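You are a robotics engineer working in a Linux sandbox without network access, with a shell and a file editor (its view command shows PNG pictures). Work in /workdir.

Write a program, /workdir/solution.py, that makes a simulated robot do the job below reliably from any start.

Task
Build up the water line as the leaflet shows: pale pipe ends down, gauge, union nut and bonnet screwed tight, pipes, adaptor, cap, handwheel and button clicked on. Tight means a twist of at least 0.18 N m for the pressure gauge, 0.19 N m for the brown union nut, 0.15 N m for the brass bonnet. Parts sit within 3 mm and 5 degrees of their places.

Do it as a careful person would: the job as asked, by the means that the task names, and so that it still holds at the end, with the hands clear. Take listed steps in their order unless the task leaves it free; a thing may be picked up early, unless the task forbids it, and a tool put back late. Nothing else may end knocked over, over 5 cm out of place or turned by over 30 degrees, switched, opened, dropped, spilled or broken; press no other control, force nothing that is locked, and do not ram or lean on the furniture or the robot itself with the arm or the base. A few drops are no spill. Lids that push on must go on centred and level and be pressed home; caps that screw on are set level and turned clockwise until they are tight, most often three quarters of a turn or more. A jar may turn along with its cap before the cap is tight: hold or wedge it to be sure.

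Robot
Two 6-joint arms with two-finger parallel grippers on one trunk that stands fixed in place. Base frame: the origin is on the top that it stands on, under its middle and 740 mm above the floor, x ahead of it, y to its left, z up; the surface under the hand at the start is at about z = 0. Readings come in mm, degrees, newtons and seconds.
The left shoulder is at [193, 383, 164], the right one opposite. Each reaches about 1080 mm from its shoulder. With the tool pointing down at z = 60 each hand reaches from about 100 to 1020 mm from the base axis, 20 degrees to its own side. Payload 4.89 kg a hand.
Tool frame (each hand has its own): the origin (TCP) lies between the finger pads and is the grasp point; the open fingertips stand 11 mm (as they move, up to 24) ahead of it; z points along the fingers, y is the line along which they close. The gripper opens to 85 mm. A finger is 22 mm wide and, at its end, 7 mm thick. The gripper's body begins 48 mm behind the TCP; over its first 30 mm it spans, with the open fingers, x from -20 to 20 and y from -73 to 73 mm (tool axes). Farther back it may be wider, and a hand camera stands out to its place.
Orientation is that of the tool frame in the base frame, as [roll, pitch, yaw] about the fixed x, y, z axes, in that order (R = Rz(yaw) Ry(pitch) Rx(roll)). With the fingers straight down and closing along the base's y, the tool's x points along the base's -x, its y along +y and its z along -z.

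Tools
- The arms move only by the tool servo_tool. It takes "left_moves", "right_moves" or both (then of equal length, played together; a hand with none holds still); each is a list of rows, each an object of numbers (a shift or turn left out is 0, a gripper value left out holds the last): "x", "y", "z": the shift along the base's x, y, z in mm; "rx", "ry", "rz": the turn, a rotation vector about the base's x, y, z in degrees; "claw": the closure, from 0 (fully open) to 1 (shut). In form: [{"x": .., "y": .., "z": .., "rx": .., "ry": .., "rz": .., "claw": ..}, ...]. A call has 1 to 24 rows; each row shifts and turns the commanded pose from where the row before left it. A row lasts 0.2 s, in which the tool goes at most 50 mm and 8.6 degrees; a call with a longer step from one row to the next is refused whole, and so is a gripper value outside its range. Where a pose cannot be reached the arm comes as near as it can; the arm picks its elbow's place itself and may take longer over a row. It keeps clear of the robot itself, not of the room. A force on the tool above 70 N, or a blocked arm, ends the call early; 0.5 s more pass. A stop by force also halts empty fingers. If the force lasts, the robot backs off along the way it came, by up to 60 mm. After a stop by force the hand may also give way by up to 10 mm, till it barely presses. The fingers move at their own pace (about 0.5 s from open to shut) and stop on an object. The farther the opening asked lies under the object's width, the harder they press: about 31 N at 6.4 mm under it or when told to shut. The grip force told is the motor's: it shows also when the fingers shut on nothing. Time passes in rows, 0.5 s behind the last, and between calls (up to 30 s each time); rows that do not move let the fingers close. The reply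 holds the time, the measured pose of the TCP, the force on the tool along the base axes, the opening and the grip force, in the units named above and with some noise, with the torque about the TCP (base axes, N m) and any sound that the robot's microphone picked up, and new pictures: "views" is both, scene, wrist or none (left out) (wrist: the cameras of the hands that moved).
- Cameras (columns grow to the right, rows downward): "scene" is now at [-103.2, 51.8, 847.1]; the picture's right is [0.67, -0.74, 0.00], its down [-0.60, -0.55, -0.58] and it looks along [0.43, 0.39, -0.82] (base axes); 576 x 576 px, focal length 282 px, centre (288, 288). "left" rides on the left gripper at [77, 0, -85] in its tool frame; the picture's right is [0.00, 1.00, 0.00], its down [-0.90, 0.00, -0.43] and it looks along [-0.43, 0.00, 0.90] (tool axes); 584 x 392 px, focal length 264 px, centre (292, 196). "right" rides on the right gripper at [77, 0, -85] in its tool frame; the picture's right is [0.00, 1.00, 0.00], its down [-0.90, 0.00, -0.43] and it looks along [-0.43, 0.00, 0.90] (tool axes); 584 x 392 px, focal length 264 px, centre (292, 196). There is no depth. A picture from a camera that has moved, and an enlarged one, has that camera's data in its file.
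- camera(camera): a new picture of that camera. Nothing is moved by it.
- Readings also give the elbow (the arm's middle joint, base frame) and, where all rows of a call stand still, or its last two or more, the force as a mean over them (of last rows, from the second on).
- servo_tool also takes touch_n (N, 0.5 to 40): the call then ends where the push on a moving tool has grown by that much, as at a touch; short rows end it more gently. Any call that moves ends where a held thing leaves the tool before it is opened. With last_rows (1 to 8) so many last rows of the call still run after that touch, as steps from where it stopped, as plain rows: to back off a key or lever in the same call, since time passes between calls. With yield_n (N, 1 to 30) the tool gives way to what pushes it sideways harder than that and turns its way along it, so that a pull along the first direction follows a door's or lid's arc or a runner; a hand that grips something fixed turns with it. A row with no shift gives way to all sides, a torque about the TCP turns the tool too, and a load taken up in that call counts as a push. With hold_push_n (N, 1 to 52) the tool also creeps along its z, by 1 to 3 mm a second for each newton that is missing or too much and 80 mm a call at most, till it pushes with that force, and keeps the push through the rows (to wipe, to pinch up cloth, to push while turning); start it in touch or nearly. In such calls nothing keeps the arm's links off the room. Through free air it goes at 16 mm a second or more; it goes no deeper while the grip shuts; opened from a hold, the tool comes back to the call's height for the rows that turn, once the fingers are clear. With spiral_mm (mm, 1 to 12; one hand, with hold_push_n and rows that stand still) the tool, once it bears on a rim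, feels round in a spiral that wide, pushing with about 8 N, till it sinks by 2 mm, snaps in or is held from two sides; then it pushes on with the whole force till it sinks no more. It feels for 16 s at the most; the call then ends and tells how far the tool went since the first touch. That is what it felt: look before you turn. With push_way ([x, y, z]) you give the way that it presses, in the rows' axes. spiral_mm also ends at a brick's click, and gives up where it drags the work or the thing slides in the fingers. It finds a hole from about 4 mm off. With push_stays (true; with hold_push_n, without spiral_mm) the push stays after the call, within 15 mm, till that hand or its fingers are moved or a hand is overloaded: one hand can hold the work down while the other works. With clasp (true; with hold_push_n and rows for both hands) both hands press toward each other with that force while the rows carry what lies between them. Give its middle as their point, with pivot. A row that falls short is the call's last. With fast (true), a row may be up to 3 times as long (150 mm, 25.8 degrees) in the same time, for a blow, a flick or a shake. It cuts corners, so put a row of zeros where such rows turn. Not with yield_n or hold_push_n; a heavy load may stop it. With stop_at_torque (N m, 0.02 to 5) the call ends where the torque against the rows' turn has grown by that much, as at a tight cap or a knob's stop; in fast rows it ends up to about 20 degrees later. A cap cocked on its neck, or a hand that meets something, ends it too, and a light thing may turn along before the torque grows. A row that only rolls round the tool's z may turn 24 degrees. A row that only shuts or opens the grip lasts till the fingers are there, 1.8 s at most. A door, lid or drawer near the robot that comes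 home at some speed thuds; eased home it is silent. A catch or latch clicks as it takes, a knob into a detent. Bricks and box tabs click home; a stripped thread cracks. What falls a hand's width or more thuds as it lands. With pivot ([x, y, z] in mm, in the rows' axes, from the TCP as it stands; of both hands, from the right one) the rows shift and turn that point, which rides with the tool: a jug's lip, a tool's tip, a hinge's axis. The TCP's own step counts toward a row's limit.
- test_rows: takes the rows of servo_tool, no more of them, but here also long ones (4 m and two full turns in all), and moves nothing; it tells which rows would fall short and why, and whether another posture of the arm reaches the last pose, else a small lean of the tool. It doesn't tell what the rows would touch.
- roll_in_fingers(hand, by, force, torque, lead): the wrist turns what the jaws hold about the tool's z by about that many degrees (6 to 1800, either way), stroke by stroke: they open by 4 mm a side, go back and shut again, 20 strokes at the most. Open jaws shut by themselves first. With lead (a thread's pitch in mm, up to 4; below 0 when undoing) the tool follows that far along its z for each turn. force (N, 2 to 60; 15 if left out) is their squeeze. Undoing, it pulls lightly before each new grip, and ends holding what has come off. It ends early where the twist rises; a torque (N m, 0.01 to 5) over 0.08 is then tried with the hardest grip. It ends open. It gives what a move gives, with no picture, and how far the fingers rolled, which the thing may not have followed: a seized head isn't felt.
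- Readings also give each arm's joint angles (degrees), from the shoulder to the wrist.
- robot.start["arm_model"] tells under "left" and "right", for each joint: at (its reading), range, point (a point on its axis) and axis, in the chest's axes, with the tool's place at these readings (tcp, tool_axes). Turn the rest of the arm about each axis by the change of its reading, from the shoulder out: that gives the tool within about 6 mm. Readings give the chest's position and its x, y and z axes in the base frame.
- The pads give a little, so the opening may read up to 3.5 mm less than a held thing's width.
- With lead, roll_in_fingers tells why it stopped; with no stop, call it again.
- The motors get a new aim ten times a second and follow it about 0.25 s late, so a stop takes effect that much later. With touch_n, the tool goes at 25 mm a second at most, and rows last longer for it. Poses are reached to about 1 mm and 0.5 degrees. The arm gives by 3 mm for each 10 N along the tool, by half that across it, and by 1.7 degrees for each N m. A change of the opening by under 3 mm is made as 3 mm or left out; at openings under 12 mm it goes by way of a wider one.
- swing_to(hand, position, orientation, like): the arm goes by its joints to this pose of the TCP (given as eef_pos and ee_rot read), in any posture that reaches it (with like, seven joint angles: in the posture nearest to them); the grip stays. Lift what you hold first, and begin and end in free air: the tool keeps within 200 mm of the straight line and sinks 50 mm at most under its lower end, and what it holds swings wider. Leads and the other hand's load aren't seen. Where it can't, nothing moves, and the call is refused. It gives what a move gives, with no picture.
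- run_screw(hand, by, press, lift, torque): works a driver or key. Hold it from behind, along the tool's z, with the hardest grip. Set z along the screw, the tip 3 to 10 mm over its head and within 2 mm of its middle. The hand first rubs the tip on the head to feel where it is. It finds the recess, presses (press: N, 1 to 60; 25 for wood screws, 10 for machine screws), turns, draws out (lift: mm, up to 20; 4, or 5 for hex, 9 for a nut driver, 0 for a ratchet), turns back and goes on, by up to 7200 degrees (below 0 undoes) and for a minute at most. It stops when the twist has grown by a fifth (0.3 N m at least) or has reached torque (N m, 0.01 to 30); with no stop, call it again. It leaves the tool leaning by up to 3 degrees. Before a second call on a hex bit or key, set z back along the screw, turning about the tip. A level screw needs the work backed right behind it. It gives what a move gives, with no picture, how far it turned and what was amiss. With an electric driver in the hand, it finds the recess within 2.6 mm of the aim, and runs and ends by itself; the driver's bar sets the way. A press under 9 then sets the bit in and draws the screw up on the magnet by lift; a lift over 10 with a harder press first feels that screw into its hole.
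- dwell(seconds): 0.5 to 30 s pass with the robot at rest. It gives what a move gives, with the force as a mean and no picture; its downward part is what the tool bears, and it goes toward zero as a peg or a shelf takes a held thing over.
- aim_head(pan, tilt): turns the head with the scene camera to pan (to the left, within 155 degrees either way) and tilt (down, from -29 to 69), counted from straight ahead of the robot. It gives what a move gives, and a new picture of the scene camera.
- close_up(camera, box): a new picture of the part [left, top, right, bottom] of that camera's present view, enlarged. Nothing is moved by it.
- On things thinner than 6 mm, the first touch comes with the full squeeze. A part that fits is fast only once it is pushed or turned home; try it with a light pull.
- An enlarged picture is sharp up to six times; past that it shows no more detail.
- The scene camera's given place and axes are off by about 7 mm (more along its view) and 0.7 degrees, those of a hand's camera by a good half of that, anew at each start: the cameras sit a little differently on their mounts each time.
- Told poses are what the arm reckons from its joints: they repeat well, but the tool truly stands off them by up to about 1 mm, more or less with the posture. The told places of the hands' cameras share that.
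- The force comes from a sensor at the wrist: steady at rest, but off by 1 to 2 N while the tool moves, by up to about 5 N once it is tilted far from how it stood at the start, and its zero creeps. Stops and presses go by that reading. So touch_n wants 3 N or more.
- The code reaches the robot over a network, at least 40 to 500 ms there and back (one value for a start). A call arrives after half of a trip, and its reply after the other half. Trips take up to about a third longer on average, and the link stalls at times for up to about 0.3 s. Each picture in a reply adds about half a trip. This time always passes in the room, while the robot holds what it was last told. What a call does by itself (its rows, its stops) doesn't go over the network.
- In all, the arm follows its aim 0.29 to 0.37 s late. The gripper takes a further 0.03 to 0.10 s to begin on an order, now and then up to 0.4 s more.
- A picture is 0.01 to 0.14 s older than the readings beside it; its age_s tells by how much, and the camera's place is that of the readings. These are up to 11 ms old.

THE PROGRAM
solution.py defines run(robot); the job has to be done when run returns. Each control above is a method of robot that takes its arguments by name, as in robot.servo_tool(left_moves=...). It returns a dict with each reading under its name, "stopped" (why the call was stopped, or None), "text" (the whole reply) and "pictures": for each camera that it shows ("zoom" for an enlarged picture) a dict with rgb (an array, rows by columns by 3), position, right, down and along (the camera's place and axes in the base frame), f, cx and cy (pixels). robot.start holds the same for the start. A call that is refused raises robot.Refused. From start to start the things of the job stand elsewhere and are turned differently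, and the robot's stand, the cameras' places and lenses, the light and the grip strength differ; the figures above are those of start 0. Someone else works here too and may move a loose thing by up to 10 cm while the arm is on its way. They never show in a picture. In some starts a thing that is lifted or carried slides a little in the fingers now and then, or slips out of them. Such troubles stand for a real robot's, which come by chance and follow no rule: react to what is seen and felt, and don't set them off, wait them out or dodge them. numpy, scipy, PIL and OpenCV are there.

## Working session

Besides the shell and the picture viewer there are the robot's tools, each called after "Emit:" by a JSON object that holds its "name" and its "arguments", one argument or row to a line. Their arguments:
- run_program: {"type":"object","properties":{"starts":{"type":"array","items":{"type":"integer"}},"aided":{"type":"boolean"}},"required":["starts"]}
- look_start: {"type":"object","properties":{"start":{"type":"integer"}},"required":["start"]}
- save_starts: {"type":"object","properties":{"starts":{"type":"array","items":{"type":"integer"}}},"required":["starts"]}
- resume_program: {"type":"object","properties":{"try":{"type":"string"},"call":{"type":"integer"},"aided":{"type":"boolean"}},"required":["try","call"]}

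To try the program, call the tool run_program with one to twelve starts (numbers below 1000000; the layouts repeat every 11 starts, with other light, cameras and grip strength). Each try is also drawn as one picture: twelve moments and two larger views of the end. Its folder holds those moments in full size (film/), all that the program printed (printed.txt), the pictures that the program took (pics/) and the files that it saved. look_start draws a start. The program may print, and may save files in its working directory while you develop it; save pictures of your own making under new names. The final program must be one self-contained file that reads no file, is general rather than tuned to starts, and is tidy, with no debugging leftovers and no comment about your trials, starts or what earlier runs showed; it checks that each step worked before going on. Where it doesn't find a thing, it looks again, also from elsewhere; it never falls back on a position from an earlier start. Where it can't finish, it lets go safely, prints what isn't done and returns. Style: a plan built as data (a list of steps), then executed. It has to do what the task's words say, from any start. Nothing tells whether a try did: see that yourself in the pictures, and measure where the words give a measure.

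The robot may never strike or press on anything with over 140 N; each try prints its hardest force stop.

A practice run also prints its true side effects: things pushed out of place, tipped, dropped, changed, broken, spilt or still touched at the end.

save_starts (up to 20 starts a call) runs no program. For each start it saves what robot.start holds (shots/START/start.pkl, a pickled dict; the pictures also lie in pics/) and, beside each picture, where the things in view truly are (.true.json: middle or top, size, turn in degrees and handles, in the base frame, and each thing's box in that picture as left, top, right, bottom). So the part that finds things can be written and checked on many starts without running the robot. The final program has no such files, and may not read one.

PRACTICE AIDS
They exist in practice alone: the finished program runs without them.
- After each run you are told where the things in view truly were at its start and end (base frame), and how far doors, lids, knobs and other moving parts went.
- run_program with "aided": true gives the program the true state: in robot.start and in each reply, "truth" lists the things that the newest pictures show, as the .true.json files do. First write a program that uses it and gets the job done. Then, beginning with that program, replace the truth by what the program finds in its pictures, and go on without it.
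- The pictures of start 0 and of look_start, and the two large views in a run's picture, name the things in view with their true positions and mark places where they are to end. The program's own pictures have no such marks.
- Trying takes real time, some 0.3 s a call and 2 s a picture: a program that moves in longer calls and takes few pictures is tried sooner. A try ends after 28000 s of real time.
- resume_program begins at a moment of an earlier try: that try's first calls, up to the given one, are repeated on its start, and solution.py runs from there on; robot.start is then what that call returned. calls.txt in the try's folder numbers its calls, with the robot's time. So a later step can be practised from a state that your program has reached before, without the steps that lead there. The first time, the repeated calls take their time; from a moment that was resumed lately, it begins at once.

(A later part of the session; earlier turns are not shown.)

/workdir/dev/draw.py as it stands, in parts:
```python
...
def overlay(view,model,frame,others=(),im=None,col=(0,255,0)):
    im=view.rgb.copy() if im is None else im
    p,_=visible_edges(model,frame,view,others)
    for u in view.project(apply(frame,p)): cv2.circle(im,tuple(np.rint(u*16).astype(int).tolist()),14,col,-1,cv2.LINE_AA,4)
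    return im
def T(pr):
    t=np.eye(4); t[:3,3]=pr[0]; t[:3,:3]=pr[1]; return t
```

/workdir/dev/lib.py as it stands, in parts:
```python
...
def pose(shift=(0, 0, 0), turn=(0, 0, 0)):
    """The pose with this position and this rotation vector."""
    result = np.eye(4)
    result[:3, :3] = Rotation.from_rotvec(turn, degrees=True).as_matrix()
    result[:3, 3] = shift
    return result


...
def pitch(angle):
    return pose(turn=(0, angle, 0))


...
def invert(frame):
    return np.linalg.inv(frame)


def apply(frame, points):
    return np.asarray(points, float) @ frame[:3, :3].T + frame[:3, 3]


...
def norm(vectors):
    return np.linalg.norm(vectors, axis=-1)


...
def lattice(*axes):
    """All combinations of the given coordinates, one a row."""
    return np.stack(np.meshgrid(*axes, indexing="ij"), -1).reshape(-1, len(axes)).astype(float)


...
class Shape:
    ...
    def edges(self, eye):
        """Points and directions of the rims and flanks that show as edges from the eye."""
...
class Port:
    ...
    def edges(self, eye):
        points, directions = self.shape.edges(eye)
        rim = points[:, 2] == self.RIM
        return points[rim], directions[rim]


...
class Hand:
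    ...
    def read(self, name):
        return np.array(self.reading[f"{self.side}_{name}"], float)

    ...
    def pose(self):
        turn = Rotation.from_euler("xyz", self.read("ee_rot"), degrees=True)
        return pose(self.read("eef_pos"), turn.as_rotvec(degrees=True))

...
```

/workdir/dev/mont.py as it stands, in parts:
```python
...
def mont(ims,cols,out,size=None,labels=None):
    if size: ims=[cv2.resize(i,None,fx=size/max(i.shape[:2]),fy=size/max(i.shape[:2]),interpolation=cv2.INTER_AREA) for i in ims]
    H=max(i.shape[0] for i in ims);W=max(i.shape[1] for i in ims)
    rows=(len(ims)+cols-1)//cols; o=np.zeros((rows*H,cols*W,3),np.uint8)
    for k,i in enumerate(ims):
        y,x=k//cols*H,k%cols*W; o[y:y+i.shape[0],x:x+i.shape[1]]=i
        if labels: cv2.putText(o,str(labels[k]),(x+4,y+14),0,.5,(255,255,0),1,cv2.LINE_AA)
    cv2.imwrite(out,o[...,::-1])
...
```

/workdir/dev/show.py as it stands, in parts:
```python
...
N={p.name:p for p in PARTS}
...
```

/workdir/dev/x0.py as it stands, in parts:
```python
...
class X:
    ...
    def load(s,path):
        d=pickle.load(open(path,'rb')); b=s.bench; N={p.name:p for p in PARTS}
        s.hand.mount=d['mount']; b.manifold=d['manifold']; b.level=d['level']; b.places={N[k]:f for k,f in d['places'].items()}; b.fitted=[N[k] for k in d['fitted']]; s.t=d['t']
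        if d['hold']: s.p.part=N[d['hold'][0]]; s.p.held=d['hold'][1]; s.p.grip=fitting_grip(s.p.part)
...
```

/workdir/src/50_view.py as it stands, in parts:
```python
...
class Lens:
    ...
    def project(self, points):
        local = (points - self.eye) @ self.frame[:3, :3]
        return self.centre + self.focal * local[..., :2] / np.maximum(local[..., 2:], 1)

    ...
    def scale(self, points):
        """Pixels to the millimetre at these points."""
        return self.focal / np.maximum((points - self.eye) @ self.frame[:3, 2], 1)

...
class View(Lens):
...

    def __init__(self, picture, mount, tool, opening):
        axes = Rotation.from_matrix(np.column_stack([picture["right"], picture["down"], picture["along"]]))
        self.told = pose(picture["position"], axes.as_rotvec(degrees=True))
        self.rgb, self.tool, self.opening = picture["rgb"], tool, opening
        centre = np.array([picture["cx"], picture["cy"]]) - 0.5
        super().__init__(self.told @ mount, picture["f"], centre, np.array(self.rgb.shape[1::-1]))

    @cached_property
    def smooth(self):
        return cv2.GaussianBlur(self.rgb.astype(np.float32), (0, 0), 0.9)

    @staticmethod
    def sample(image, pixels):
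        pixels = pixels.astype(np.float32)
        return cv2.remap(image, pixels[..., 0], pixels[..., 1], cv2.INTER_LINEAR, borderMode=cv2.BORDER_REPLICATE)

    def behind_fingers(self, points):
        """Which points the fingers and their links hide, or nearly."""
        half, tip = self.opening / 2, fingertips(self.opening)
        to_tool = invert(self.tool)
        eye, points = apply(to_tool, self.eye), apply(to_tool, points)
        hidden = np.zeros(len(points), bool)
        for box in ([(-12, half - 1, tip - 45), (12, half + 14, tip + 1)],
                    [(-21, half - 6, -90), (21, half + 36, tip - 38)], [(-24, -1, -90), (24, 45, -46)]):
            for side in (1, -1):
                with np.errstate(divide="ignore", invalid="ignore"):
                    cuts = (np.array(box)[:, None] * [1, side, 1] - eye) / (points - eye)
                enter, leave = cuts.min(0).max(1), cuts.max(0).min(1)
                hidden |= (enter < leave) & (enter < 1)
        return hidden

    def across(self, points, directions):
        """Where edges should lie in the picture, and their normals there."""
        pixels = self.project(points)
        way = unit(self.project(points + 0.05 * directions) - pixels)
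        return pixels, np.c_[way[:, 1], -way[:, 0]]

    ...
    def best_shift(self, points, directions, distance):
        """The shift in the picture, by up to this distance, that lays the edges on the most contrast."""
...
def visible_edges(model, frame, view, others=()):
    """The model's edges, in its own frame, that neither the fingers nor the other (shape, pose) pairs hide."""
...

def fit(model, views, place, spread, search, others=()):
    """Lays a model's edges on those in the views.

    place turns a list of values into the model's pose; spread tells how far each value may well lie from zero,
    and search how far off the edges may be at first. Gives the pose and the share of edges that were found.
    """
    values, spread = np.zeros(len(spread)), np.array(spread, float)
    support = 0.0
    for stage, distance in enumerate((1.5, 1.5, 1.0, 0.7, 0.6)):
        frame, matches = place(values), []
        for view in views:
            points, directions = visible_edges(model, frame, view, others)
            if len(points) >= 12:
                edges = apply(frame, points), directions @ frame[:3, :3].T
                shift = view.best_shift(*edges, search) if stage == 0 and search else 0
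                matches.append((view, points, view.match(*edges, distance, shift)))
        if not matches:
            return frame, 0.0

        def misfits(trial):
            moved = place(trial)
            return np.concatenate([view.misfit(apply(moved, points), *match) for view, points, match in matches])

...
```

```bash
cd /workdir && cat src/65_grip.py src/70_hand.py src/80_carry.py; cat dev/x0.py dev/x1.py dev/show.py dev/build.sh
```

```text
# ---------------------------------------------------------------- grips

PLAY = 12           # how much wider than a part the jaws open
STEEPEST = 66       # the greatest slant of the tool


@dataclass(frozen=True, eq=False)
class Grip:
    frame: np.ndarray      # the tool's pose in the part's frame
    width: float
    cost: float = 0.0


def fitting_grip(part):
    """The grip from straight above, in which a part is fitted."""
    width = part.bands[0][2]
    return Grip(along(part.tips + fingertips(width)) @ FINGERS_DOWN, width)


@cache
def slanted_grips(part):
    """The sound ways to hold a part across its axis, at any slant to it; long contact near its middle is best."""
    grips, skin = [], part.shape.skin(3)
    for rank, (low, high, width) in enumerate(part.bands):
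        tip = fingertips(width)
        line = lattice([0], [0], np.arange(low, high + 0.1, 0.5))
        stations = np.r_[low - 6, np.linspace(low, high, min(7, int((high - low) / 4) + 2)), high + 3, high + 6]
        for angle, station, depth in lattice(np.arange(-180, 180, 7.5), stations, [2, 5, 9, 14]):
            frame = along(station) @ FINGERS_DOWN @ pitch(angle) @ along(depth - tip)
            contact, body = apply(invert(frame), line), apply(invert(frame), skin)
            held = line[(np.abs(contact[:, 0]) < 9.5) & (contact[:, 2] < tip - 2) & (contact[:, 2] > tip - 30), 2]
            in_the_way = (np.abs(body[:, 1]) > width / 2 + 0.6) & (np.abs(body[:, 0]) < 12.5) & (body[:, 2] < tip + 1)
            if len(held) < min(10, len(line) - 2) or in_the_way.any() or body[:, 2].min() < -42:
                continue
            overhang = abs(np.clip(part.shape.weight, held[0], held[-1]) - part.shape.weight)
            grips.append(Grip(frame, width, 1.5 * max(0, 18 - np.ptp(held)) + overhang + 30 / depth + 8 * rank))
    return sorted(grips, key=lambda grip: grip.cost)


def above_bench(tool, grip):
    """Whether the hand, in this pose and grip, keeps off a bare top at height zero."""
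    return slant(tool) < STEEPEST and lowest_of_hand(tool, grip.width) > 3


@cache
def standing(part, rest):
    """How a part that rests at this lean is stood up with one grip, or None.

    Gives the least lean at which it can be let go and falls upright, and a grip in the frame of Shape.resting.
    """
    shape = part.shape
    resting = shape.resting((0, 0), 0, rest)
    grips = [Grip(spin(turn) @ grip.frame, grip.width, grip.cost) for grip in slanted_grips(part) for turn in (0, 180)]
    grips = [grip for grip in grips if above_bench(resting @ grip.frame, grip)]
    for release in range(0, int(np.argmax(shape.settles > 0)) - 10, 15):
        released = shape.resting((0, 0), 0, release)
        sound = [grip for grip in grips if above_bench(released @ grip.frame, grip)]
        if sound:
            return release, min(sound, key=lambda grip: grip.cost + 0.3 * slant(resting @ grip.frame))
    return None


# ---------------------------------------------------------------- the hand

class Hand:
    """Moves one hand and takes its pictures."""

    def __init__(self, robot, side):
        self.robot, self.side = robot, side
        self.arm = Arm(side, robot.start)
        self.reading = robot.start
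        self.aim = self.pose        # the commanded pose, which the hand stands off while it presses
        self.mount = np.eye(4)      # how the camera truly sits, from where it is told to
        self.first = self._view(robot.start["pictures"][side])

    def read(self, name):
        return np.array(self.reading[f"{self.side}_{name}"], float)

    @property
    def pose(self):
        turn = Rotation.from_euler("xyz", self.read("ee_rot"), degrees=True)
        return pose(self.read("eef_pos"), turn.as_rotvec(degrees=True))

    @property
    def joints(self):
        return np.delete(self.read("joint angles"), 2)

    @property
    def opening(self):
        return float(self.read("width"))

    def servo(self, rows, **options):
        """Sends rows (shift and turn) and tells whether the call was stopped early."""
        moves = [row if isinstance(row, dict) else dict(zip(("x", "y", "z", "rx", "ry", "rz"), map(float, row)))
                 for row in rows]
        self.reading = self.robot.servo_tool(**{f"{self.side}_moves": moves}, **options)
        stopped, short = self.reading["stopped"] or "", "out of reach" in self.reading["text"]
        if stopped or short or "hold_push_n" in options:
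            self.aim = self.pose
        else:
            for row in rows:
                if not isinstance(row, dict):
                    self.aim = pose(self.aim[:3, 3] + row[:3], row[3:]) @ pose(-self.aim[:3, 3]) @ self.aim
        if short or (stopped and "asked" not in stopped):
            raise Trouble(stopped or "the arm fell short of its way")
        return bool(stopped)

    def follow(self, frames, step=45.0, rest=0, **options):
        """Goes through these poses, at most 'step' a row, and rests for some rows; tells whether it was stopped."""
        rows, last = [], self.aim
        for frame in frames:
            change = difference(last, frame)
            count = int(max(norm(change[:3]) / step, norm(change[3:]) / 8.4)) + 1
            rows += [change / count] * count
            last = frame
        rows += [np.zeros(6)] * rest
        return any(self.servo(rows[first:first + 24], **options) for first in range(0, len(rows), 24))

    def travel(self, way, step=45.0):
        """Follows a planned way, with as few rows as keep to it."""
        frames, kept, last = self.arm.tool(way), [], self.aim
        for frame, following in zip(frames, frames[1:]):
            change = difference(last, following)
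            if norm(change[:3]) > step or norm(change[3:]) > 8.3:
                kept.append(frame)
                last = frame
        self.follow(kept + [frames[-1]], step, rest=2)
        miss = difference(self.pose, frames[-1])
        self.aim = self.pose
        if norm(miss[:3]) > 6 or norm(miss[3:]) > 3:
            raise Trouble("the arm fell short of its way")

    def settle(self, frame, step=45.0):
        """Goes to a pose in free air; the next move starts from where the hand truly came to rest."""
        self.follow([frame], step, rest=1)
        self.aim = self.pose
        if norm(difference(self.aim, frame)[:3]) > 4:
            raise Trouble("the arm fell short of its pose")

    def grip(self, opening):
        self.servo([{"claw": float(np.clip(1 - opening / 85, 0, 1))}])

    def lens(self, tool):
        """The camera with the tool in this pose."""
        first = self.first
        return Lens(tool @ invert(first.tool) @ first.told @ self.mount, first.focal, first.centre, first.size)

    def look(self, target=None, radius=None):
        """A picture: the whole view, or enlarged to hold a ball about a target."""
        if target is None:
            return self._view(self.robot.camera(camera=self.side)["pictures"][self.side])
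        whole = self.lens(self.pose)
        ray = unit(target - whole.eye) @ whole.frame[:3, 2]
        half = np.clip(radius * whole.scale(target) / ray / whole.size[1], 1 / 12, 1 / 2) * whole.size
        centre = np.clip(whole.project(target), half, whole.size - half)
        return self.enlarge(np.r_[centre - half, centre + half])

    def enlarge(self, box):
        reply = self.robot.close_up(camera=self.side, box=np.rint(box).astype(int).tolist())
        return self._view(reply["pictures"]["zoom"])

    def _view(self, picture):
        return View(picture, self.mount, self.pose, self.opening)


# ---------------------------------------------------------------- taking and carrying

class Porter:
    """Takes parts off the bench, carries them and stands them up."""

    def __init__(self, scout):
        self.scout, self.hand, self.bench = scout, scout.hand, scout.bench
        self.part = self.grip = self.held = None      # what is in the fingers, and its pose in the tool frame

    def takes(self, part, grips):
        """The clear ways to take a part where it rests, cheapest first: (cost, grip, turn about the part's axis)."""
        frame, planner = self.bench.places[part], Planner(self.hand.arm, self.bench, [part])
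        turns = np.arange(0, 360, 15 if abs(frame[2, 2]) > 0.99 else 180)
        turned = frame @ np.array([spin(turn) for turn in turns])
        backs = np.array([along(-back) for back in (0, 15, 40, 75)])
        found = []
        for width in {grip.width for grip in grips}:
            options = [(grip, turn, tool) for grip in grips if grip.width == width
                       for turn, tool in zip(turns, turned @ grip.frame) if slant(tool) < STEEPEST]
            if options:
                tools = np.array([tool for _, _, tool in options])[:, None]
                stops = np.concatenate([along(12) @ tools, tools @ backs], 1)
                costs = planner.rate(stops, width + PLAY, self.hand.joints)
                found += [(cost + grip.cost, grip, turn) for cost, (grip, turn, _) in zip(costs, options)]
        return sorted((take for take in found if np.isfinite(take[0])), key=lambda take: take[0])

    def take(self, part, grip, turn):
        """Looks at the part from close by, grips it, lifts it and measures how it sits in the fingers."""
        hand, places = self.hand, self.bench.places
        hand.grip(grip.width + PLAY)
        self.scout.go(places[part] @ spin(turn) @ grip.frame @ along(-75))
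        places[part] = self.scout.on_bench(part)
        tool = places[part] @ spin(turn) @ grip.frame
        hand.settle(tool @ along(-22))
        if hand.follow([tool], 4, rest=1, touch_n=8):
            raise Trouble(f"the fingers met something at the {part.name}")
        hand.grip(grip.width - part.squeeze)
        self.part, self.grip, self.held = part, grip, invert(hand.pose) @ places.pop(part) @ spin(turn)
        hand.settle(along(8) @ tool, 4)

    def carry(self, targets, rises):
        """Brings the part over the best of these poses of it; the hand must be clear at each rise over that pose."""
        planner = Planner(self.hand.arm, self.bench)
        stops = np.array([along(rise) for rise in rises]) @ (targets @ invert(self.held))[:, None]
        costs = planner.rate(stops, self.grip.width + PLAY, self.hand.joints)
        if not np.isfinite(costs.min()):
            raise Trouble(f"there is no room for the hand with the {self.part.name}")
        self.scout.go(stops[costs.argmin(), -1], apply(self.held, self.part.shape.skin(6)))
        self.held = self.scout.in_hand(self.part, self.held)
        return targets[costs.argmin()]

    def let_go(self):
        """Opens the fingers and draws them back."""
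        self.bench.places[self.part] = self.hand.pose @ self.held
        self.hand.grip(self.grip.width + PLAY)
        self.part = None
        self.hand.follow([self.hand.aim @ along(-50)], 12, rest=1)

    def free_spots(self, part):
        """Some places near the part, apart from each other, with room around them and in easy reach."""
        planner = Planner(self.hand.arm, self.bench, [part])
        spots = self.bench.cells[::5, ::5].reshape(-1, 2)
        offset = spots - self.hand.arm.shoulder[:2]
        spots = spots[(norm(offset) > 280) & (norm(offset) < 520) & (offset[:, 0] > 120)]
        room = sum(planner.top(spots, radius) < self.bench.level + 3 for radius in (40, 50, 60, 72))
        cost = np.where(room > 0, norm(spots - self.bench.places[part][:2, 3]) - 50 * room, np.inf)
        chosen = []
        while len(chosen) < 6 and np.isfinite(cost.min()):
            chosen.append(spots[cost.argmin()])
            cost[norm(spots - chosen[-1]) < 70] = np.inf
        return chosen

    def plan_standing(self, part):
        """A grip, and poses on free spots to which it brings the part: upright, or else a step on the way there."""
        shape, now = part.shape, part.shape.settles[round(lean(self.bench.places[part]))]
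        takes, spots = self.takes(part, slanted_grips(part)), self.free_spots(part)
        sites = np.array([pose((*spot, self.bench.level)) @ spin(heading)
                          for spot in spots for heading in range(0, 360, 30)]).reshape(-1, 4, 4)
        planner = Planner(self.hand.arm, self.bench, [part])

        def rate(tools, grip):
            stops = np.stack([tools, tools @ along(-35), tools @ along(-75), along(30) @ tools], 1)
            return planner.rate(stops, grip.width + PLAY)

        options = [(standing(part, now)[0], None)] if standing(part, now) else []
        options += [(rest, standing(part, rest)[1]) for rest in shape.rests if 0 < rest <= now and standing(part, rest)]
        for leaning, later in options + [(now, None)]:
            resting, plans = shape.resting((0, 0), 0, leaning), []
            onward = rate(sites @ resting @ later.frame, later) if later else 0
            fitting = ((cost, grip, turn, resting @ spin(side)) for cost, grip, turn in takes
                       for side in ((0, 180) if leaning else (0,))
                       if above_bench(resting @ spin(side) @ grip.frame, grip))
            for cost, grip, turn, placed in islice(fitting, 25):
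                costs = rate(sites @ placed @ grip.frame, grip) + onward
                if np.isfinite(costs).any():
                    plans.append((cost + costs.min(), grip, turn, sites[costs < costs.min() + 30] @ placed))
            if plans:
                return min(plans, key=lambda plan: plan[0])[1:]
        raise Trouble(f"the {part.name} can't be gripped where it lies")

    def stand_up(self, part):
        grip, turn, targets = self.plan_standing(part)
        self.take(part, grip, turn)
        target = self.carry(targets, (1, 30))
        self.hand.settle(along(4) @ target @ invert(self.held), 15)
        self.hand.follow([along(-3) @ target @ invert(self.held)], 0.8, touch_n=3)
        self.let_go()


import pickle, time
np.set_printoptions(suppress=True)
SHOTS=[]
def keep(tag,view,**k):
    SHOTS.append(dict(tag=tag,rgb=view.rgb,told=view.told,frame=view.frame,focal=view.focal,centre=view.centre,tool=view.tool,opening=view.opening,**k))
class Log:
    def __init__(s,r): s.r=r; s.start=r.start; s.f=open('log.txt','w')
    def __getattr__(s,n):
        def call(**k):
            r=getattr(s.r,n)(**k)
            if n=='servo_tool':
                side='left' if 'left_moves' in k else 'right'; rows=k[side+'_moves']
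                tot=[round(sum(w.get(a,0) for w in rows),1) for a in ('x','y','z','rx','ry','rz')]
                ex=[l for l in r['text'].split('\n') if not l.startswith(('left_','right_','chest','clock','left joints','right joints','head'))]
                print(r['clock'],len(rows),tot,rows[0].get('claw',''),{a:b for a,b in k.items() if 'moves' not in a},'->',r[side+'_eef_pos'],r[side+'_ft_force'],r[side+'_width'],r[side+'_joint angles'],ex,file=s.f,flush=True)
            return r
        return call
class X:
    "experiment helper: truth for coarse places"
    def __init__(s,robot,state=None):
        robot=s.robot=Log(robot); now=robot.start
        if state: robot.start=pickle.load(open('/workdir/shots/5/start.pkl','rb'))
        s.hand=h=Hand(robot,'left'); s.arm=h.arm; s.bench=b=Bench(h.arm); h.reading=now; h.aim=h.pose
        b.manifold=pose((340,424,0))
        c=b.cells
        for y0 in (435,-280,1135):
            m=(abs(c[...,1]-y0)<215)&(c[...,0]>518)&(c[...,0]<720); b.others[m]=np.minimum(270,(c[...,0][m]-515)*2)
        for x,y,a,bb,hh in [(300,825,24,32,67),(440,-5,27,27,16),(355,-5,27,27,16),(230,820,10,10,15),(230,890,15,25,41),(260,15,11,11,25)]:
            b.others[(abs(c[...,0]-x)<a)&(abs(c[...,1]-y)<bb)]=hh
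        s.p=Porter(s); s.n=0
        if state: s.load(state)
        else:
            Hand(robot,'right').follow([pose((400,-420,350))@FINGERS_DOWN])
            D=[(STRAINER,475,490),(GASKET,403,503),(TAIL,344,634),(JUMPER,407,274),(DOME,219,141),(LONG_PIPE,298,744,-101),(ADAPTOR,465,640,-95),(BONNET,518,125,-43),(NUT,263,529),(GAUGE,152,650),(SHORT_PIPE,467,354,27),(HANDWHEEL,271,381),(CAP,232,636),(BUTTON,293,160)]
            for p,x,y,*a in D: b.places[p]=p.shape.resting((x,y-1),a[0] if a else 0,90 if a else 0)
            s.calibrate()
    def truth(s,part):
        for t in s.robot.camera(camera='left')['truth']:
            if t['name']==part.name: return t
    def go(s,frame,load=None):
        p=Planner(s.arm,s.bench); q=s.arm.joints([frame])[0]; s.n+=1
        w=p.way(s.hand.joints,q,s.hand.opening,load)
        if w is None: raise Trouble('no way')
        try: s.hand.travel(w,45 if load is None else 30)
        except Trouble as e: print(e,difference(s.hand.pose,frame).round(1),q.round(),s.hand.reading['text']); raise
    def view_pose(s,target,yaw,slant,dist,off=0):
        a=np.radians(25.4+off); v=np.array([-np.sin(a),0,np.cos(a)])
        return pose(target)@spin(yaw)@FINGERS_DOWN@pitch(25.4+off-slant)@pose(-CAMERA-dist*v)
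    def calibrate(s):
        b=s.bench; views=[]
        for yaw,slant,dist,off in [(0,10,260,-10),(90,40,200,0),(150,10,230,0),(-90,40,200,0),(-150,20,200,-5),(0,5,170,0)]:
            f=s.view_pose(apply(b.manifold,[0,0,70]),yaw,slant,dist,off)
            try: s.go(f)
            except Trouble as e: print('skip',yaw,e); continue
            views+=[(p,s.hand.look(apply(b.port(p),[0,0,70]),34)) for p in PORTS]
        m0=b.manifold; x=np.zeros(10)
        def put(x):
            for p,v in views: v.frame=v.told@pose(x[:3],x[3:6])
            b.manifold=m0@pose(x[6:9],(0,0,x[9]))
        for search,dist in [(10,1.5),(4,1.5),(0,1),(0,.6),(0,.6)]:
            put(x); M=[]
            for p,v in views:
                pts,d=visible_edges(p,b.port(p),v)
                if len(pts)<20: continue
                e=apply(b.port(p),pts),d@b.port(p)[:3,:3].T
                M.append((p,v,pts,v.match(*e,dist,v.best_shift(*e,search) if search else 0)))
            def res(x):
                put(x); return np.concatenate([v.misfit(apply(b.port(p),pts),*m) for p,v,pts,m in M])
            r=least_squares(res,x,loss='soft_l1',f_scale=dist/3); x=r.x
        put(x); s.hand.mount=pose(x[:3],x[3:6]); b.level=b.manifold[2,3]; print('cal',x.round(2),np.median(abs(r.fun)).round(3))
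    def on_bench(s,part):
        frame=s.bench.places[part]; sh=part.shape; c=apply(frame,sh.middle)
        t=s.truth(part)
        if t is None or norm(np.array(t['centre'][:2])-c[:2]-[0,1])>6 or abs(t['tilt']-lean(frame))>15:
            print('  MOVED',part.name,t and (t['centre'],t['tilt'],t['yaw']))
            if t:
                hd=t['yaw']+(90 if part is BONNET else 0); old=np.degrees(np.arctan2(frame[1,2],frame[0,2]))
                if abs((hd-old+180)%360-180)>90: hd+=180
                s.bench.places[part]=sh.resting(np.array(t['centre'][:2])-[0,1],hd,sh.settles[int(t['tilt'])],s.bench.level)
            raise Trouble('moved')
        v=s.hand.look(c,sh.reach+8)
        hd=np.degrees(np.arctan2(frame[1,2],frame[0,2])) if lean(frame)>1 else np.degrees(np.arctan2(frame[1,0],frame[0,0]))
        f,sup=fit(sh,[v],lambda x:sh.resting(c[:2]+x[:2],hd+x[2],lean(frame),s.bench.level),[5,5,5 if lean(frame)>1 else .01],5)
        keep('pre',v,part=part.name,fit=f); print(' measured',part.name,(apply(f,sh.middle)-c).round(2),round(sup,2)); return f
    def in_hand(s,part,held):
        h=s.hand; T=h.pose; sh=part.shape; v=h.look(apply(T@held,sh.middle),sh.reach+6)
        Q=np.diag([1,h.opening/36 if part is GASKET else 1,1,1]); place=lambda x:T@Q@pose(x[:3])@held@pose(sh.middle)@pose(turn=(x[3],x[4],0))@pose(-sh.middle)
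        f,sup=fit(sh,[v],place,[2,.5,1,.3,.7],3); keep('hand',v,part=part.name,fit=f)
        n=invert(T@Q)@f; print(' in hand',part.name,(n-held)[:3,3].round(2),np.degrees((n-held)[:3,2]).round(1),round(sup,2),'w',h.opening,h.read('grasp_force')); return held if s.blind else n
    blind=False
    def say(s,tag):
        h=s.hand; r=h.reading; snd=[l for l in r['text'].split('\n') if not l.startswith(('left_','right_','chest','clock','left joints','stopped in','head'))]
        P=invert(s.bench.manifold)@(h.pose@s.p.held if s.p.part else h.pose)
        print('  ',tag,'t',r['clock'],'P',P[:3,3].round(1),'lean',round(lean(P),1),'F',h.read('ft_force'),'M',h.read('moment'),'w',h.opening,(r['stopped'] or '')[:s.long],snd)
    long=60
    def get(s,part):
        for k in range(5):
            try:
                t=s.p.takes(part,[fitting_grip(part)]) if lean(s.bench.places[part])<1 else []
                if t: s.p.take(part,*t[0][1:]); return
                s.p.stand_up(part); f=s.bench.places[part]; s.say('stood'); print('  stood lean',round(lean(f),1),f[:3,3].round(1)); s.bench.places[part]=part.shape.resting(apply(f,part.shape.middle),np.degrees(np.arctan2(f[1,2],f[0,2])),part.shape.settles[int(lean(f))],s.bench.level)
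            except Trouble as e:
                print('TROUBLE',e)
                if part not in s.bench.places: raise
    def over(s,part,port,seat,top):
        s.get(part); T=s.bench.port(port)
        s.t=s.p.carry(np.array([T@spin(a) for a in range(0,360,15)]),(seat,top+30))
        h=s.hand; part=s.p.part
        below=[(p.shape,s.bench.places[p]) for p in s.bench.fitted if norm(s.bench.places[p][:2,3]-T[:2,3])<5]+[(port.shape,T)]
        sh,F=max(below,key=lambda b:b[1][2,3]+b[0].height); F=T@along(F[2,3]-T[2,3]); v=h.look(apply(F,[0,0,sh.height]),26)
        f,sup=fit(sh,[v],lambda x:pose((x[0],x[1],0))@F,[2,2],3,[(part.shape,h.pose@s.p.held)]); d=f[:3,3]-F[:3,3]; print(' receiver',d.round(2),round(sup,2)); s.t=pose(d)@s.t
        keep('recv',v)
        h.settle(s.t@along(top+8)@invert(s.p.held),12); h.settle(s.t@along(top+2)@invert(s.p.held),2); s.say('over')
    def lower(s,bottom,touch=4,step=1):
        s.hand.follow([s.t@along(bottom)@invert(s.p.held)],step,touch_n=touch); s.say('lower')
    def push(s,forces):
        for n in forces:
            s.hand.follow([along(-n*.3-8)@s.hand.aim],1.2,touch_n=n); s.say(f'push {n}')
            if 'heard' in s.hand.reading['text']: break
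    def release(s):
        part=s.p.part; s.p.let_go(); s.say('open'); b=s.bench; b.fitted.append(part); t=s.truth(part); b.places[part]=s.check(part,s.t@along(t['foot_top_z'][0]) if t else b.places[part]); s.save(part.name.split()[-1]+part.name[0])
    def check(s,part,frame):
        h=s.hand; sh=part.shape; c=apply(frame,sh.middle); vs=[]
        for yaws,slant in (((0,30,-30,60,-60),30),((90,-90,120,-120,60,-60,0,30,-30),60)):
            for yaw in yaws:
                f=s.view_pose(c,yaw,slant,190); p=Planner(s.arm,s.bench); q=s.arm.joints([f])
                if p.clear(q,h.opening,10)[0] and p.in_sight(apply(f,CAMERA)[None],q,c,35)[0]: s.go(f); vs.append(h.look(c,sh.reach+12)); break
        oth=[(q.shape,s.bench.places[q]) for q in s.bench.fitted if q is not part]+[(p.shape,s.bench.port(p)) for p in PORTS]
        f,sup=fit(sh,vs,lambda x:pose(x[:3])@frame@pose(turn=(x[3],x[4],0)),[1,1,4,2,2],4,oth)
        for v in vs: keep('check',v,part=part.name,fit=f)
        t=s.truth(part)
        print(' CHECK',part.name,apply(invert(s.bench.manifold),f[:3,3]).round(2),'lean',round(lean(f),1),round(sup,2),'truth',t and (t['centre'],t['foot_top_z'],t['tilt'],t['yaw']),'clock',h.reading['clock'])
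        return f
    def save(s,name='state'):
        b=s.bench; pickle.dump(dict(mount=s.hand.mount,manifold=b.manifold,level=b.level,places={p.name:f for p,f in b.places.items()},fitted=[p.name for p in b.fitted],hold=s.p.part and (s.p.part.name,s.p.held),t=getattr(s,'t',None)),open(name+'.pkl','wb')); pickle.dump(SHOTS,open('shots.pkl','wb'))
    def load(s,path):
        d=pickle.load(open(path,'rb')); b=s.bench; N={p.name:p for p in PARTS}
        s.hand.mount=d['mount']; b.manifold=d['manifold']; b.level=d['level']; b.places={N[k]:f for k,f in d['places'].items()}; b.fitted=[N[k] for k in d['fitted']]; s.t=d['t']
        if d['hold']: s.p.part=N[d['hold'][0]]; s.p.held=d['hold'][1]; s.p.grip=fitting_grip(s.p.part)
    def turn(s,angle,step=15,feed=0,say=True,**o):
        h=s.hand; c=s.t[:3,3]; n=int(round(abs(angle)/step)); rows=[]; last=h.aim
        for k in range(n):
            nxt=pose(c-[0,0,feed*step/360])@spin(np.sign(angle)*step)@pose(-c)@last; rows.append(difference(last,nxt)); last=nxt
        h.servo(rows,**o)
        if say: s.say(f'turn {angle}'); t=s.truth(s.p.part); print('      roll',h.joints[5],t and (t['yaw'],t['foot_top_z']))
    def screw(s,feed,goal=.4):
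        h=s.hand; w=s.p.grip.width; c=s.t[:3,3]; p=Planner(s.arm,s.bench)
        A=np.arange(-240,241,15); q=s.arm.joints([pose(c)@spin(a)@pose(-c)@along(-3)@h.aim for a in A]); ok=p.clear(q,w+10,4)
        i=j=16
        while i>0 and ok[i-1] and abs(q[i-1,5]-q[i,5])<30: i-=1
        while j<32 and ok[j+1] and abs(q[j+1,5]-q[j,5])<30: j+=1
        lo,hi=A[i],A[j]; print('range',lo,hi); lo=max(lo,-90); hi=min(hi,lo+120); at=0; total=0
        for k in range(16):
            if at>lo:
                r0=h.joints[5]; s.turn(lo-at,stop_at_torque=.1,feed=feed); at+=h.joints[5]-r0; total+=h.joints[5]-r0
                if h.reading['stopped']: break
            h.grip(w+10); s.turn(round((hi-at)/15)*15,say=False); at=hi; h.grip(0)
        print('total',total)
        for k in range(20):
            s.turn(-3,3)
            if h.read('moment')[2]>goal: break
def run(robot):
    s=X(robot,'/workdir/runs/018_start5/domec.pkl'); h=s.hand; b=s.bench
    b.places[DOME]=b.port(VALVE)@along(64); b.places[ADAPTOR]=b.port(TEE)@along(119)
    try:
        s.over(NUT,UNION,60,105); s.lower(85,step=2); s.lower(55); s.save('nut_on'); s.screw(2); s.release()
        s.over(STRAINER,TEE,150,162); s.lower(147); s.release()
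        s.over(HANDWHEEL,VALVE,104,119); s.lower(100); s.push([10,16,22]); s.release()
    finally: s.save()
import sys,pickle
from lib import *
from mont import mont
from draw import overlay
N={p.name:p for p in PARTS}
def view(d):
    v=View.__new__(View); v.rgb=d['rgb']; v.told=d['told']; v.tool=d['tool']; v.opening=d['opening']
    Lens.__init__(v,d['frame'],d['focal'],d['centre'],np.array(d['rgb'].shape[1::-1])); return v
if __name__=='__main__':
    S=pickle.load(open(sys.argv[1],'rb')); S=[d for d in S if any(k in d['tag']+':'+d.get('part','') for k in sys.argv[2].split(','))]
    ov=len(sys.argv)<5
    ims=[(overlay(view(d),N[d['part']].shape,d['fit']) if ov and 'fit' in d else d['rgb']) for d in S]
    if len(sys.argv)>3 and sys.argv[3]!='-': ims=[i[:,60:-60] for i in ims]
    mont(ims,int(sys.argv[3]) if len(sys.argv)>3 and sys.argv[3]!='-' else 3,'/tmp/a.png',labels=[d['tag']+' '+d.get('part','') for d in S])
#!/bin/bash
cd /workdir; cat src/*.py "$@" > solution.py; python3 -c "import ast;ast.parse(open('solution.py').read())"; cat src/*.py > dev/lib.py
```

```bash
cd /workdir/dev && cat mont.py draw.py && ls ../runs/020_start5 && cat ../runs/020_start5/printed.txt && python3 show.py ../runs/020_start5/shots.pkl nut,recv 3
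```

```text
import sys,pickle,numpy as np,cv2
def mont(ims,cols,out,size=None,labels=None):
    if size: ims=[cv2.resize(i,None,fx=size/max(i.shape[:2]),fy=size/max(i.shape[:2]),interpolation=cv2.INTER_AREA) for i in ims]
    H=max(i.shape[0] for i in ims);W=max(i.shape[1] for i in ims)
    rows=(len(ims)+cols-1)//cols; o=np.zeros((rows*H,cols*W,3),np.uint8)
    for k,i in enumerate(ims):
        y,x=k//cols*H,k%cols*W; o[y:y+i.shape[0],x:x+i.shape[1]]=i
        if labels: cv2.putText(o,str(labels[k]),(x+4,y+14),0,.5,(255,255,0),1,cv2.LINE_AA)
    cv2.imwrite(out,o[...,::-1])
if __name__=='__main__':
    s=pickle.load(open(sys.argv[1],'rb')); a,b=map(int,sys.argv[2].split(':')); s=s[a:b]
    mont([p['rgb'] for p in s],int(sys.argv[3]),'/tmp/a.png',int(sys.argv[4]) if len(sys.argv)>4 else None,[p['name'] for p in s])
from lib import *
from mont import mont
import pickle
def overlay(view,model,frame,others=(),im=None,col=(0,255,0)):
    im=view.rgb.copy() if im is None else im
    p,_=visible_edges(model,frame,view,others)
    for u in view.project(apply(frame,p)): cv2.circle(im,tuple(np.rint(u*16).astype(int).tolist()),14,col,-1,cv2.LINE_AA,4)
    return im
def T(pr):
    t=np.eye(4); t[:3,3]=pr[0]; t[:3,:3]=pr[1]; return t
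calls.txt
film
film.png
log.txt
nut_on.pkl
pics
printed.txt
shots.pkl
solution.py
state.pkl
 measured brown union nut [0.23 0.68 0.19] 0.52
 in hand brown union nut [ 1.55  0.89 -1.38] [-0.6 -0.1 -0.6] 0.84 w 54.0 40.5
   stood t 667.3 P [-140.7  350.3   60.9] lean 136.3 F [-0.6 -0.8  1.6] M [0.31 0.05 0.06] w 64.8  ['stops so far: 1, the hardest at 70 N']
  stood lean 0.4 [220.4 731.7   2.7]
 measured brown union nut [ 0.02 -0.39  0.  ] 0.43
 in hand brown union nut [3.13 1.32 1.15] [-0.1 -0.   0. ] 0.41 w 52.5 41.0
 receiver [ 0.05 -1.08  0.  ] 0.67
   over t 687.6 P [  0.3  -0.4 106.7] lean 0.1 F [-0.2  0.3  0.2] M [-0.03 -0.03 -0.02] w 52.5  ['stops so far: 1, the hardest at 70 N']
   lower t 689.7 P [ 0.6 -0.7 97.2] lean 0.3 F [-0.1  0.2  0.7] M [-0.01 -0.01 -0.02] w 52.5 stopped in row 7 (left hand): the force on the tool changed  ['stops so far: 1, the hardest at 70 N']
   lower t 691.2 P [ 0.6 -0.7 97.2] lean 0.3 F [-0.1  0.   0.9] M [ 0.02 -0.03 -0.02] w 52.5 stopped in row 4 (left hand): the force on the tool changed  ['stops so far: 1, the hardest at 70 N']
range -180 150
   turn -90 t 693.2 P [ 0.1 -0.6 97.6] lean 0.6 F [-0.4  4.9  3.1] M [ 0.19 -0.02 -0.01] w 52.5  ['stops so far: 1, the hardest at 70 N']
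      roll -72.7 (-60.0, [85.0, 110.0])
Traceback (most recent call last):
  File "solution.py", line 1171, in run
    s.over(NUT,UNION,60,105); s.lower(85,step=2); s.lower(55); s.save('nut_on'); s.screw(2); s.release()
                                                                                 ~~~~~~~^^^
  File "solution.py", line 1162, in screw
    h.grip(w+10); s.turn(round((hi-at)/15)*15,say=False); at=hi; h.grip(0)
                                                                 ~~~~~~^^^
  File "solution.py", line 872, in grip
    self.servo([{"claw": float(np.clip(1 - opening / 85, 0, 1))}])
    ~~~~~~~~~~^^^^^^^^^^^^^^^^^^^^^^^^^^^^^^^^^^^^^^^^^^^^^^^^^^^^
  File "solution.py", line 836, in servo
    raise Trouble(stopped or "the arm fell short of its way")
<run_path>.Trouble: stopped in row 1 (left hand): the held thing left the tool; the commanded pose is now the measured one
```

View /tmp/a.png

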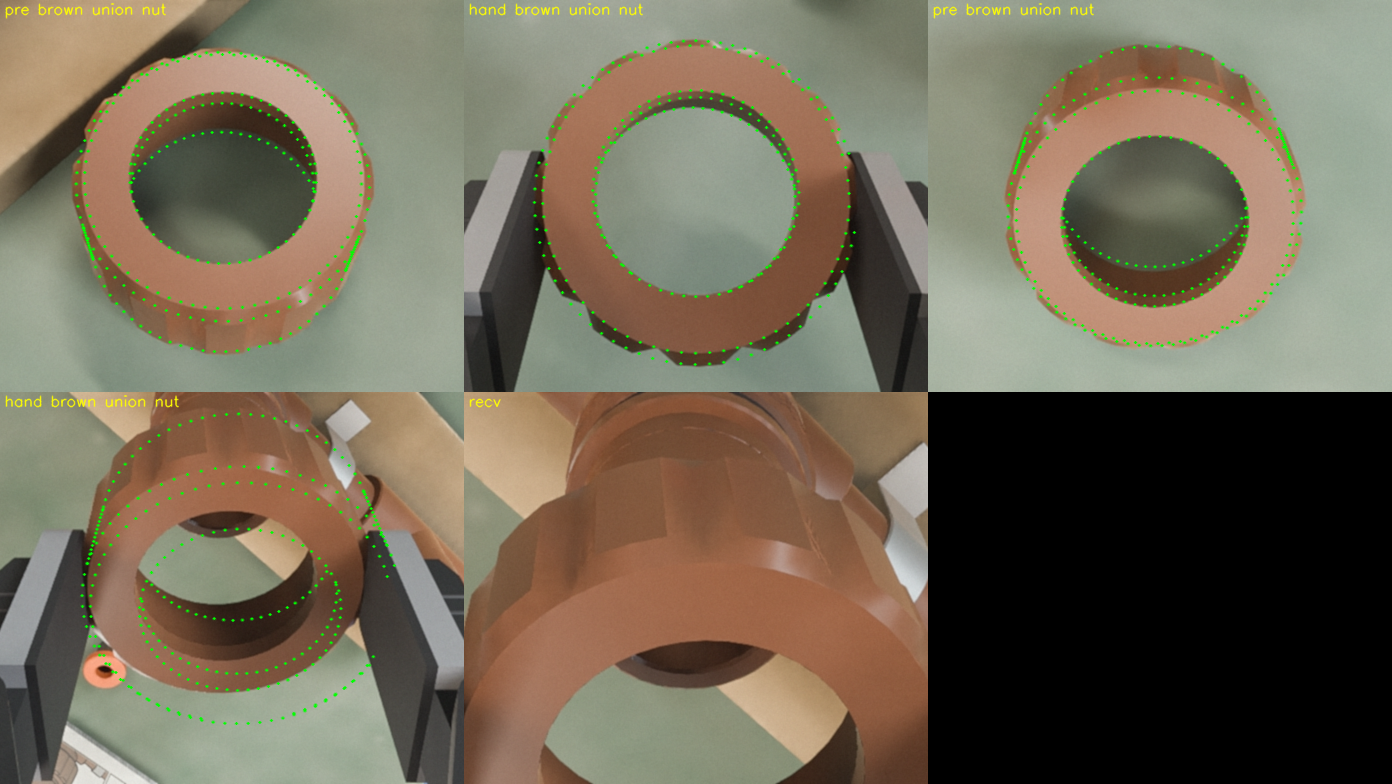

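```bash
cd /workdir && python3 - <<'E'
import re
s=open('src/50_view.py').read()
s=s.replace('''    @staticmethod
    def sample(''','''    @cached_property
    def relief(self):
        """For each of eight directions, how clearly an edge runs across it at each pixel (0 to 1)."""
        dx, dy = (cv2.Sobel(self.smooth, cv2.CV_32F, *order) / 8 for order in ((1, 0), (0, 1)))
        slopes = np.stack([norm(dx * float(np.cos(a)) + dy * float(np.sin(a))) for a in np.arange(8) * np.pi / 8])
        steepest = slopes.max(0)
        return (slopes > 0.9 * steepest) * steepest ** 2 / (steepest ** 2 + 12)

    def merit(self, points, directions, shifts, tolerance):
        """How well these edges lie on the picture's edges, within a tolerance, after each of the shifts."""
        size = 2 * int(tolerance * self.scale(points.mean(0))) + 1
        if size not in self.widened:
            self.widened[size] = np.stack([cv2.dilate(layer, np.ones((size, size))) for layer in self.relief])
        normals = self.across(points, directions)[1]
        layer = np.rint(np.arctan2(normals[:, 1], normals[:, 0]) * 8 / np.pi).astype(int) % 8
        pixels = np.clip(self.project(points + shifts[:, None]) + 0.5, 0, self.size - 1).astype(int)
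        return self.widened[size][layer, pixels[..., 1], pixels[..., 0]].mean(1)

    @staticmethod
    def sample(''')
s=s.replace('''self.rgb, self.tool, self.opening = picture["rgb"], tool, opening
''','''self.rgb, self.tool, self.opening, self.widened = picture["rgb"], tool, opening, {}
''')
s=s.replace('''def fit(model''','''def search(model, views, frames, shifts, tolerance, others=()):
    """For each of these poses the best of the shifts (base axes): a list of (merit, pose), the best first."""
    found = []
    for frame in frames:
        merits = np.zeros(len(shifts))
        for view in views:
            points, directions = (edges[::2] for edges in visible_edges(model, frame, view, others))
            if len(points) >= 6:
                merits += view.merit(apply(frame, points), directions @ frame[:3, :3].T, shifts, tolerance)
        found.append((merits.max() / len(views), pose(shifts[merits.argmax()]) @ frame))
    return sorted(found, key=lambda pair: -pair[0])


def fit(model''')
s=s.replace("def fit(model, views, place, spread, search, others=()):","def fit(model, views, place, spread, reach=0, others=()):").replace("and search how far","and reach how far").replace("view.best_shift(*edges, search) if stage == 0 and search else 0","view.best_shift(*edges, reach) if stage == 0 and reach else 0")
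open('src/50_view.py','w').write(s)
s=open('dev/show.py').read()
s=s.replace("v.opening=d['opening']","v.opening=d['opening']; v.widened={}")
open('dev/show.py','w').write(s)
E
dev/build.sh; cd dev; cat > t4.py <<'E'
from show import *
import glob,time
ims=[];L=[]
for f in sorted(glob.glob('../runs/*/shots.pkl')):
  for d in pickle.load(open(f,'rb')):
    if d['tag']!='hand' or d['part'] not in sys.argv[1].split(','): continue
    v=view(d); part=N[d['part']]; sh=part.shape; T=v.tool; held=invert(T)@d['fit']; t=time.time()
    mid=apply(held,sh.middle)
    fr=[T@pose(mid)@pitch(a)@pose(-mid)@held for a in np.arange(-32,33,4)]
    S=lattice(np.arange(-10,10.1,.8),[-1.4,-.7,0,.7,1.4],np.arange(-8,16,1.))@T[:3,:3].T
    R=search(sh,[v],fr,S,.5); t1=time.time()-t
    out=[]
    for m,F in R[:3]:
        H=invert(T)@F
        f2,sup=fit(sh,[v],lambda x:T@pose(x[:3])@H@pose(sh.middle)@pose(turn=(x[3],x[4],0))@pose(-sh.middle),[2,.5,2,2,2])
        n=invert(T)@f2; out.append((sup,f2)); print(f,round(m,2),round(sup,2),(apply(n,sh.middle)-mid).round(1),np.degrees((n-held)[:3,2]).round(1))
    print(round(t1,2),round(time.time()-t,2))
    ims.append(overlay(v,sh,max(out,key=lambda o:o[0])[1])[:,60:-60])
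mont(ims[-6:],3,'/tmp/a.png')
E
python3 t4.py "brown union nut,chrome cover dome,brown union tail"
```

```text
Traceback (most recent call last):
  File "/workdir/dev/t4.py", line 6, in <module>
    if d['tag']!='hand' or d['part'] not in sys.argv[1].split(','): continue
       ~^^^^^^^
KeyError: 'tag'
```

View /tmp/a.png

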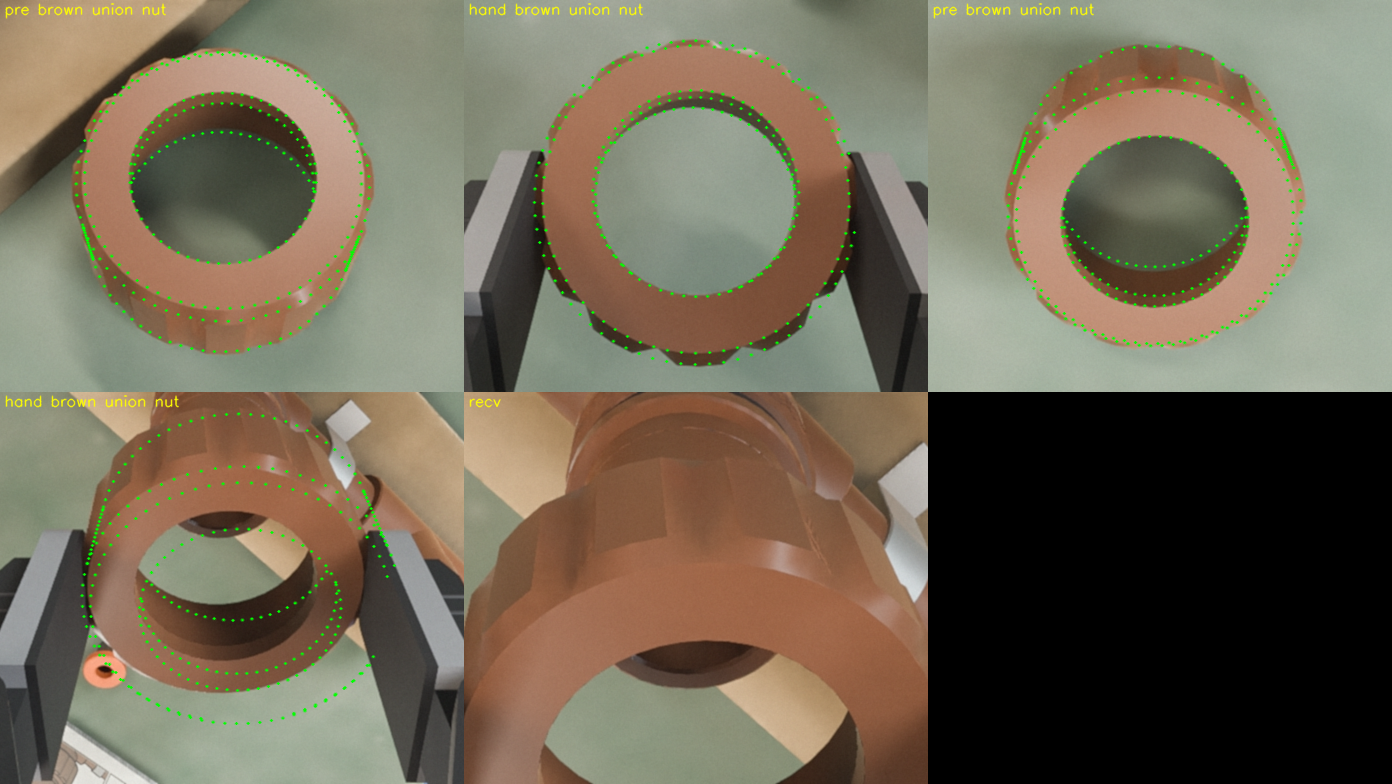

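```bash
cd /workdir/dev; sed -i "s/d\['tag'\]!='hand'/d.get('tag')!='hand'/" t4.py; python3 t4.py "brown union nut,chrome cover dome,brown union tail"
```

```text
../runs/018_start5/shots.pkl 0.88 0.91 [ 0.1  0.  -0.1] [-0.2 -0.7  0. ]
../runs/018_start5/shots.pkl 0.79 0.86 [ 0.2  0.  -0.3] [ 0.1 -0.7  0. ]
../runs/018_start5/shots.pkl 0.79 0.87 [ 0.   0.1 -0. ] [-0.3 -0.7  0. ]
0.37 0.51
../runs/018_start5/shots.pkl 0.88 0.91 [ 0.  0. -0.] [ 0.1 -0.4  0. ]
../runs/018_start5/shots.pkl 0.79 0.74 [-5.9  0.3  5.9] [-3.6  0.3  0.1]
../runs/018_start5/shots.pkl 0.78 0.79 [-1.4  0.3  1.4] [ 1.3 -1.2  0. ]
0.32 0.45
../runs/018_start5/shots.pkl 0.71 0.49 [-9.4  1.3  1.9] [-23.6   1.3   5. ]
../runs/018_start5/shots.pkl 0.7 0.54 [-8.9 -0.1  1.6] [-25.6  -0.2   5.9]
../runs/018_start5/shots.pkl 0.67 0.59 [-8.3  0.6  3.6] [-30.7  -1.1   8.8]
0.45 0.59
../runs/018_start5/shots.pkl 0.7 0.51 [-11.5   0.9   4.2] [-23.2   0.8   4.7]
../runs/018_start5/shots.pkl 0.69 0.49 [-8.8  1.1  0.8] [-25.1  -1.4   5.6]
../runs/018_start5/shots.pkl 0.68 0.56 [ 0.3 -0.  -0.1] [1.8 0.1 0. ]
0.45 0.61
../runs/018_start5/shots.pkl 0.94 0.88 [-0.1  0.   0.1] [-0.3 -0.3 -0.3]
../runs/018_start5/shots.pkl 0.94 0.7 [ 0.1 -0.1  1. ] [-4.3  0.7 -3.7]
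../runs/018_start5/shots.pkl 0.94 0.87 [-0.  0.  0.] [-0.2 -0.3 -0.2]
0.49 0.61
../runs/019_start5/shots.pkl 0.94 0.86 [ 0.   0.1 -0. ] [-0.2 -0.4 -0.2]
../runs/019_start5/shots.pkl 0.94 0.65 [0.5 0.1 1. ] [-6.5 -0.2 -5.5]
../runs/019_start5/shots.pkl 0.94 0.85 [-0.   0.1  0.1] [-0.3 -0.4 -0.3]
0.46 0.58
../runs/020_start5/shots.pkl 0.94 0.72 [0.1 0.2 0.8] [-3.6 -1.1 -3.2]
../runs/020_start5/shots.pkl 0.94 0.85 [-0.  0.  0.] [-0.1 -0.3 -0.1]
../runs/020_start5/shots.pkl 0.94 0.85 [-0.1  0.   0.1] [-0.4 -0.3 -0.3]
0.47 0.58
../runs/020_start5/shots.pkl 0.74 0.83 [-2.5 -2.4  9.9] [0.7 2.2 0. ]
../runs/020_start5/shots.pkl 0.72 0.79 [-2.6 -2.4 10.1] [1.  2.1 0. ]
../runs/020_start5/shots.pkl 0.67 0.86 [-2.1 -2.4  9.4] [-0.2  2.   0. ]
0.45 0.58
```

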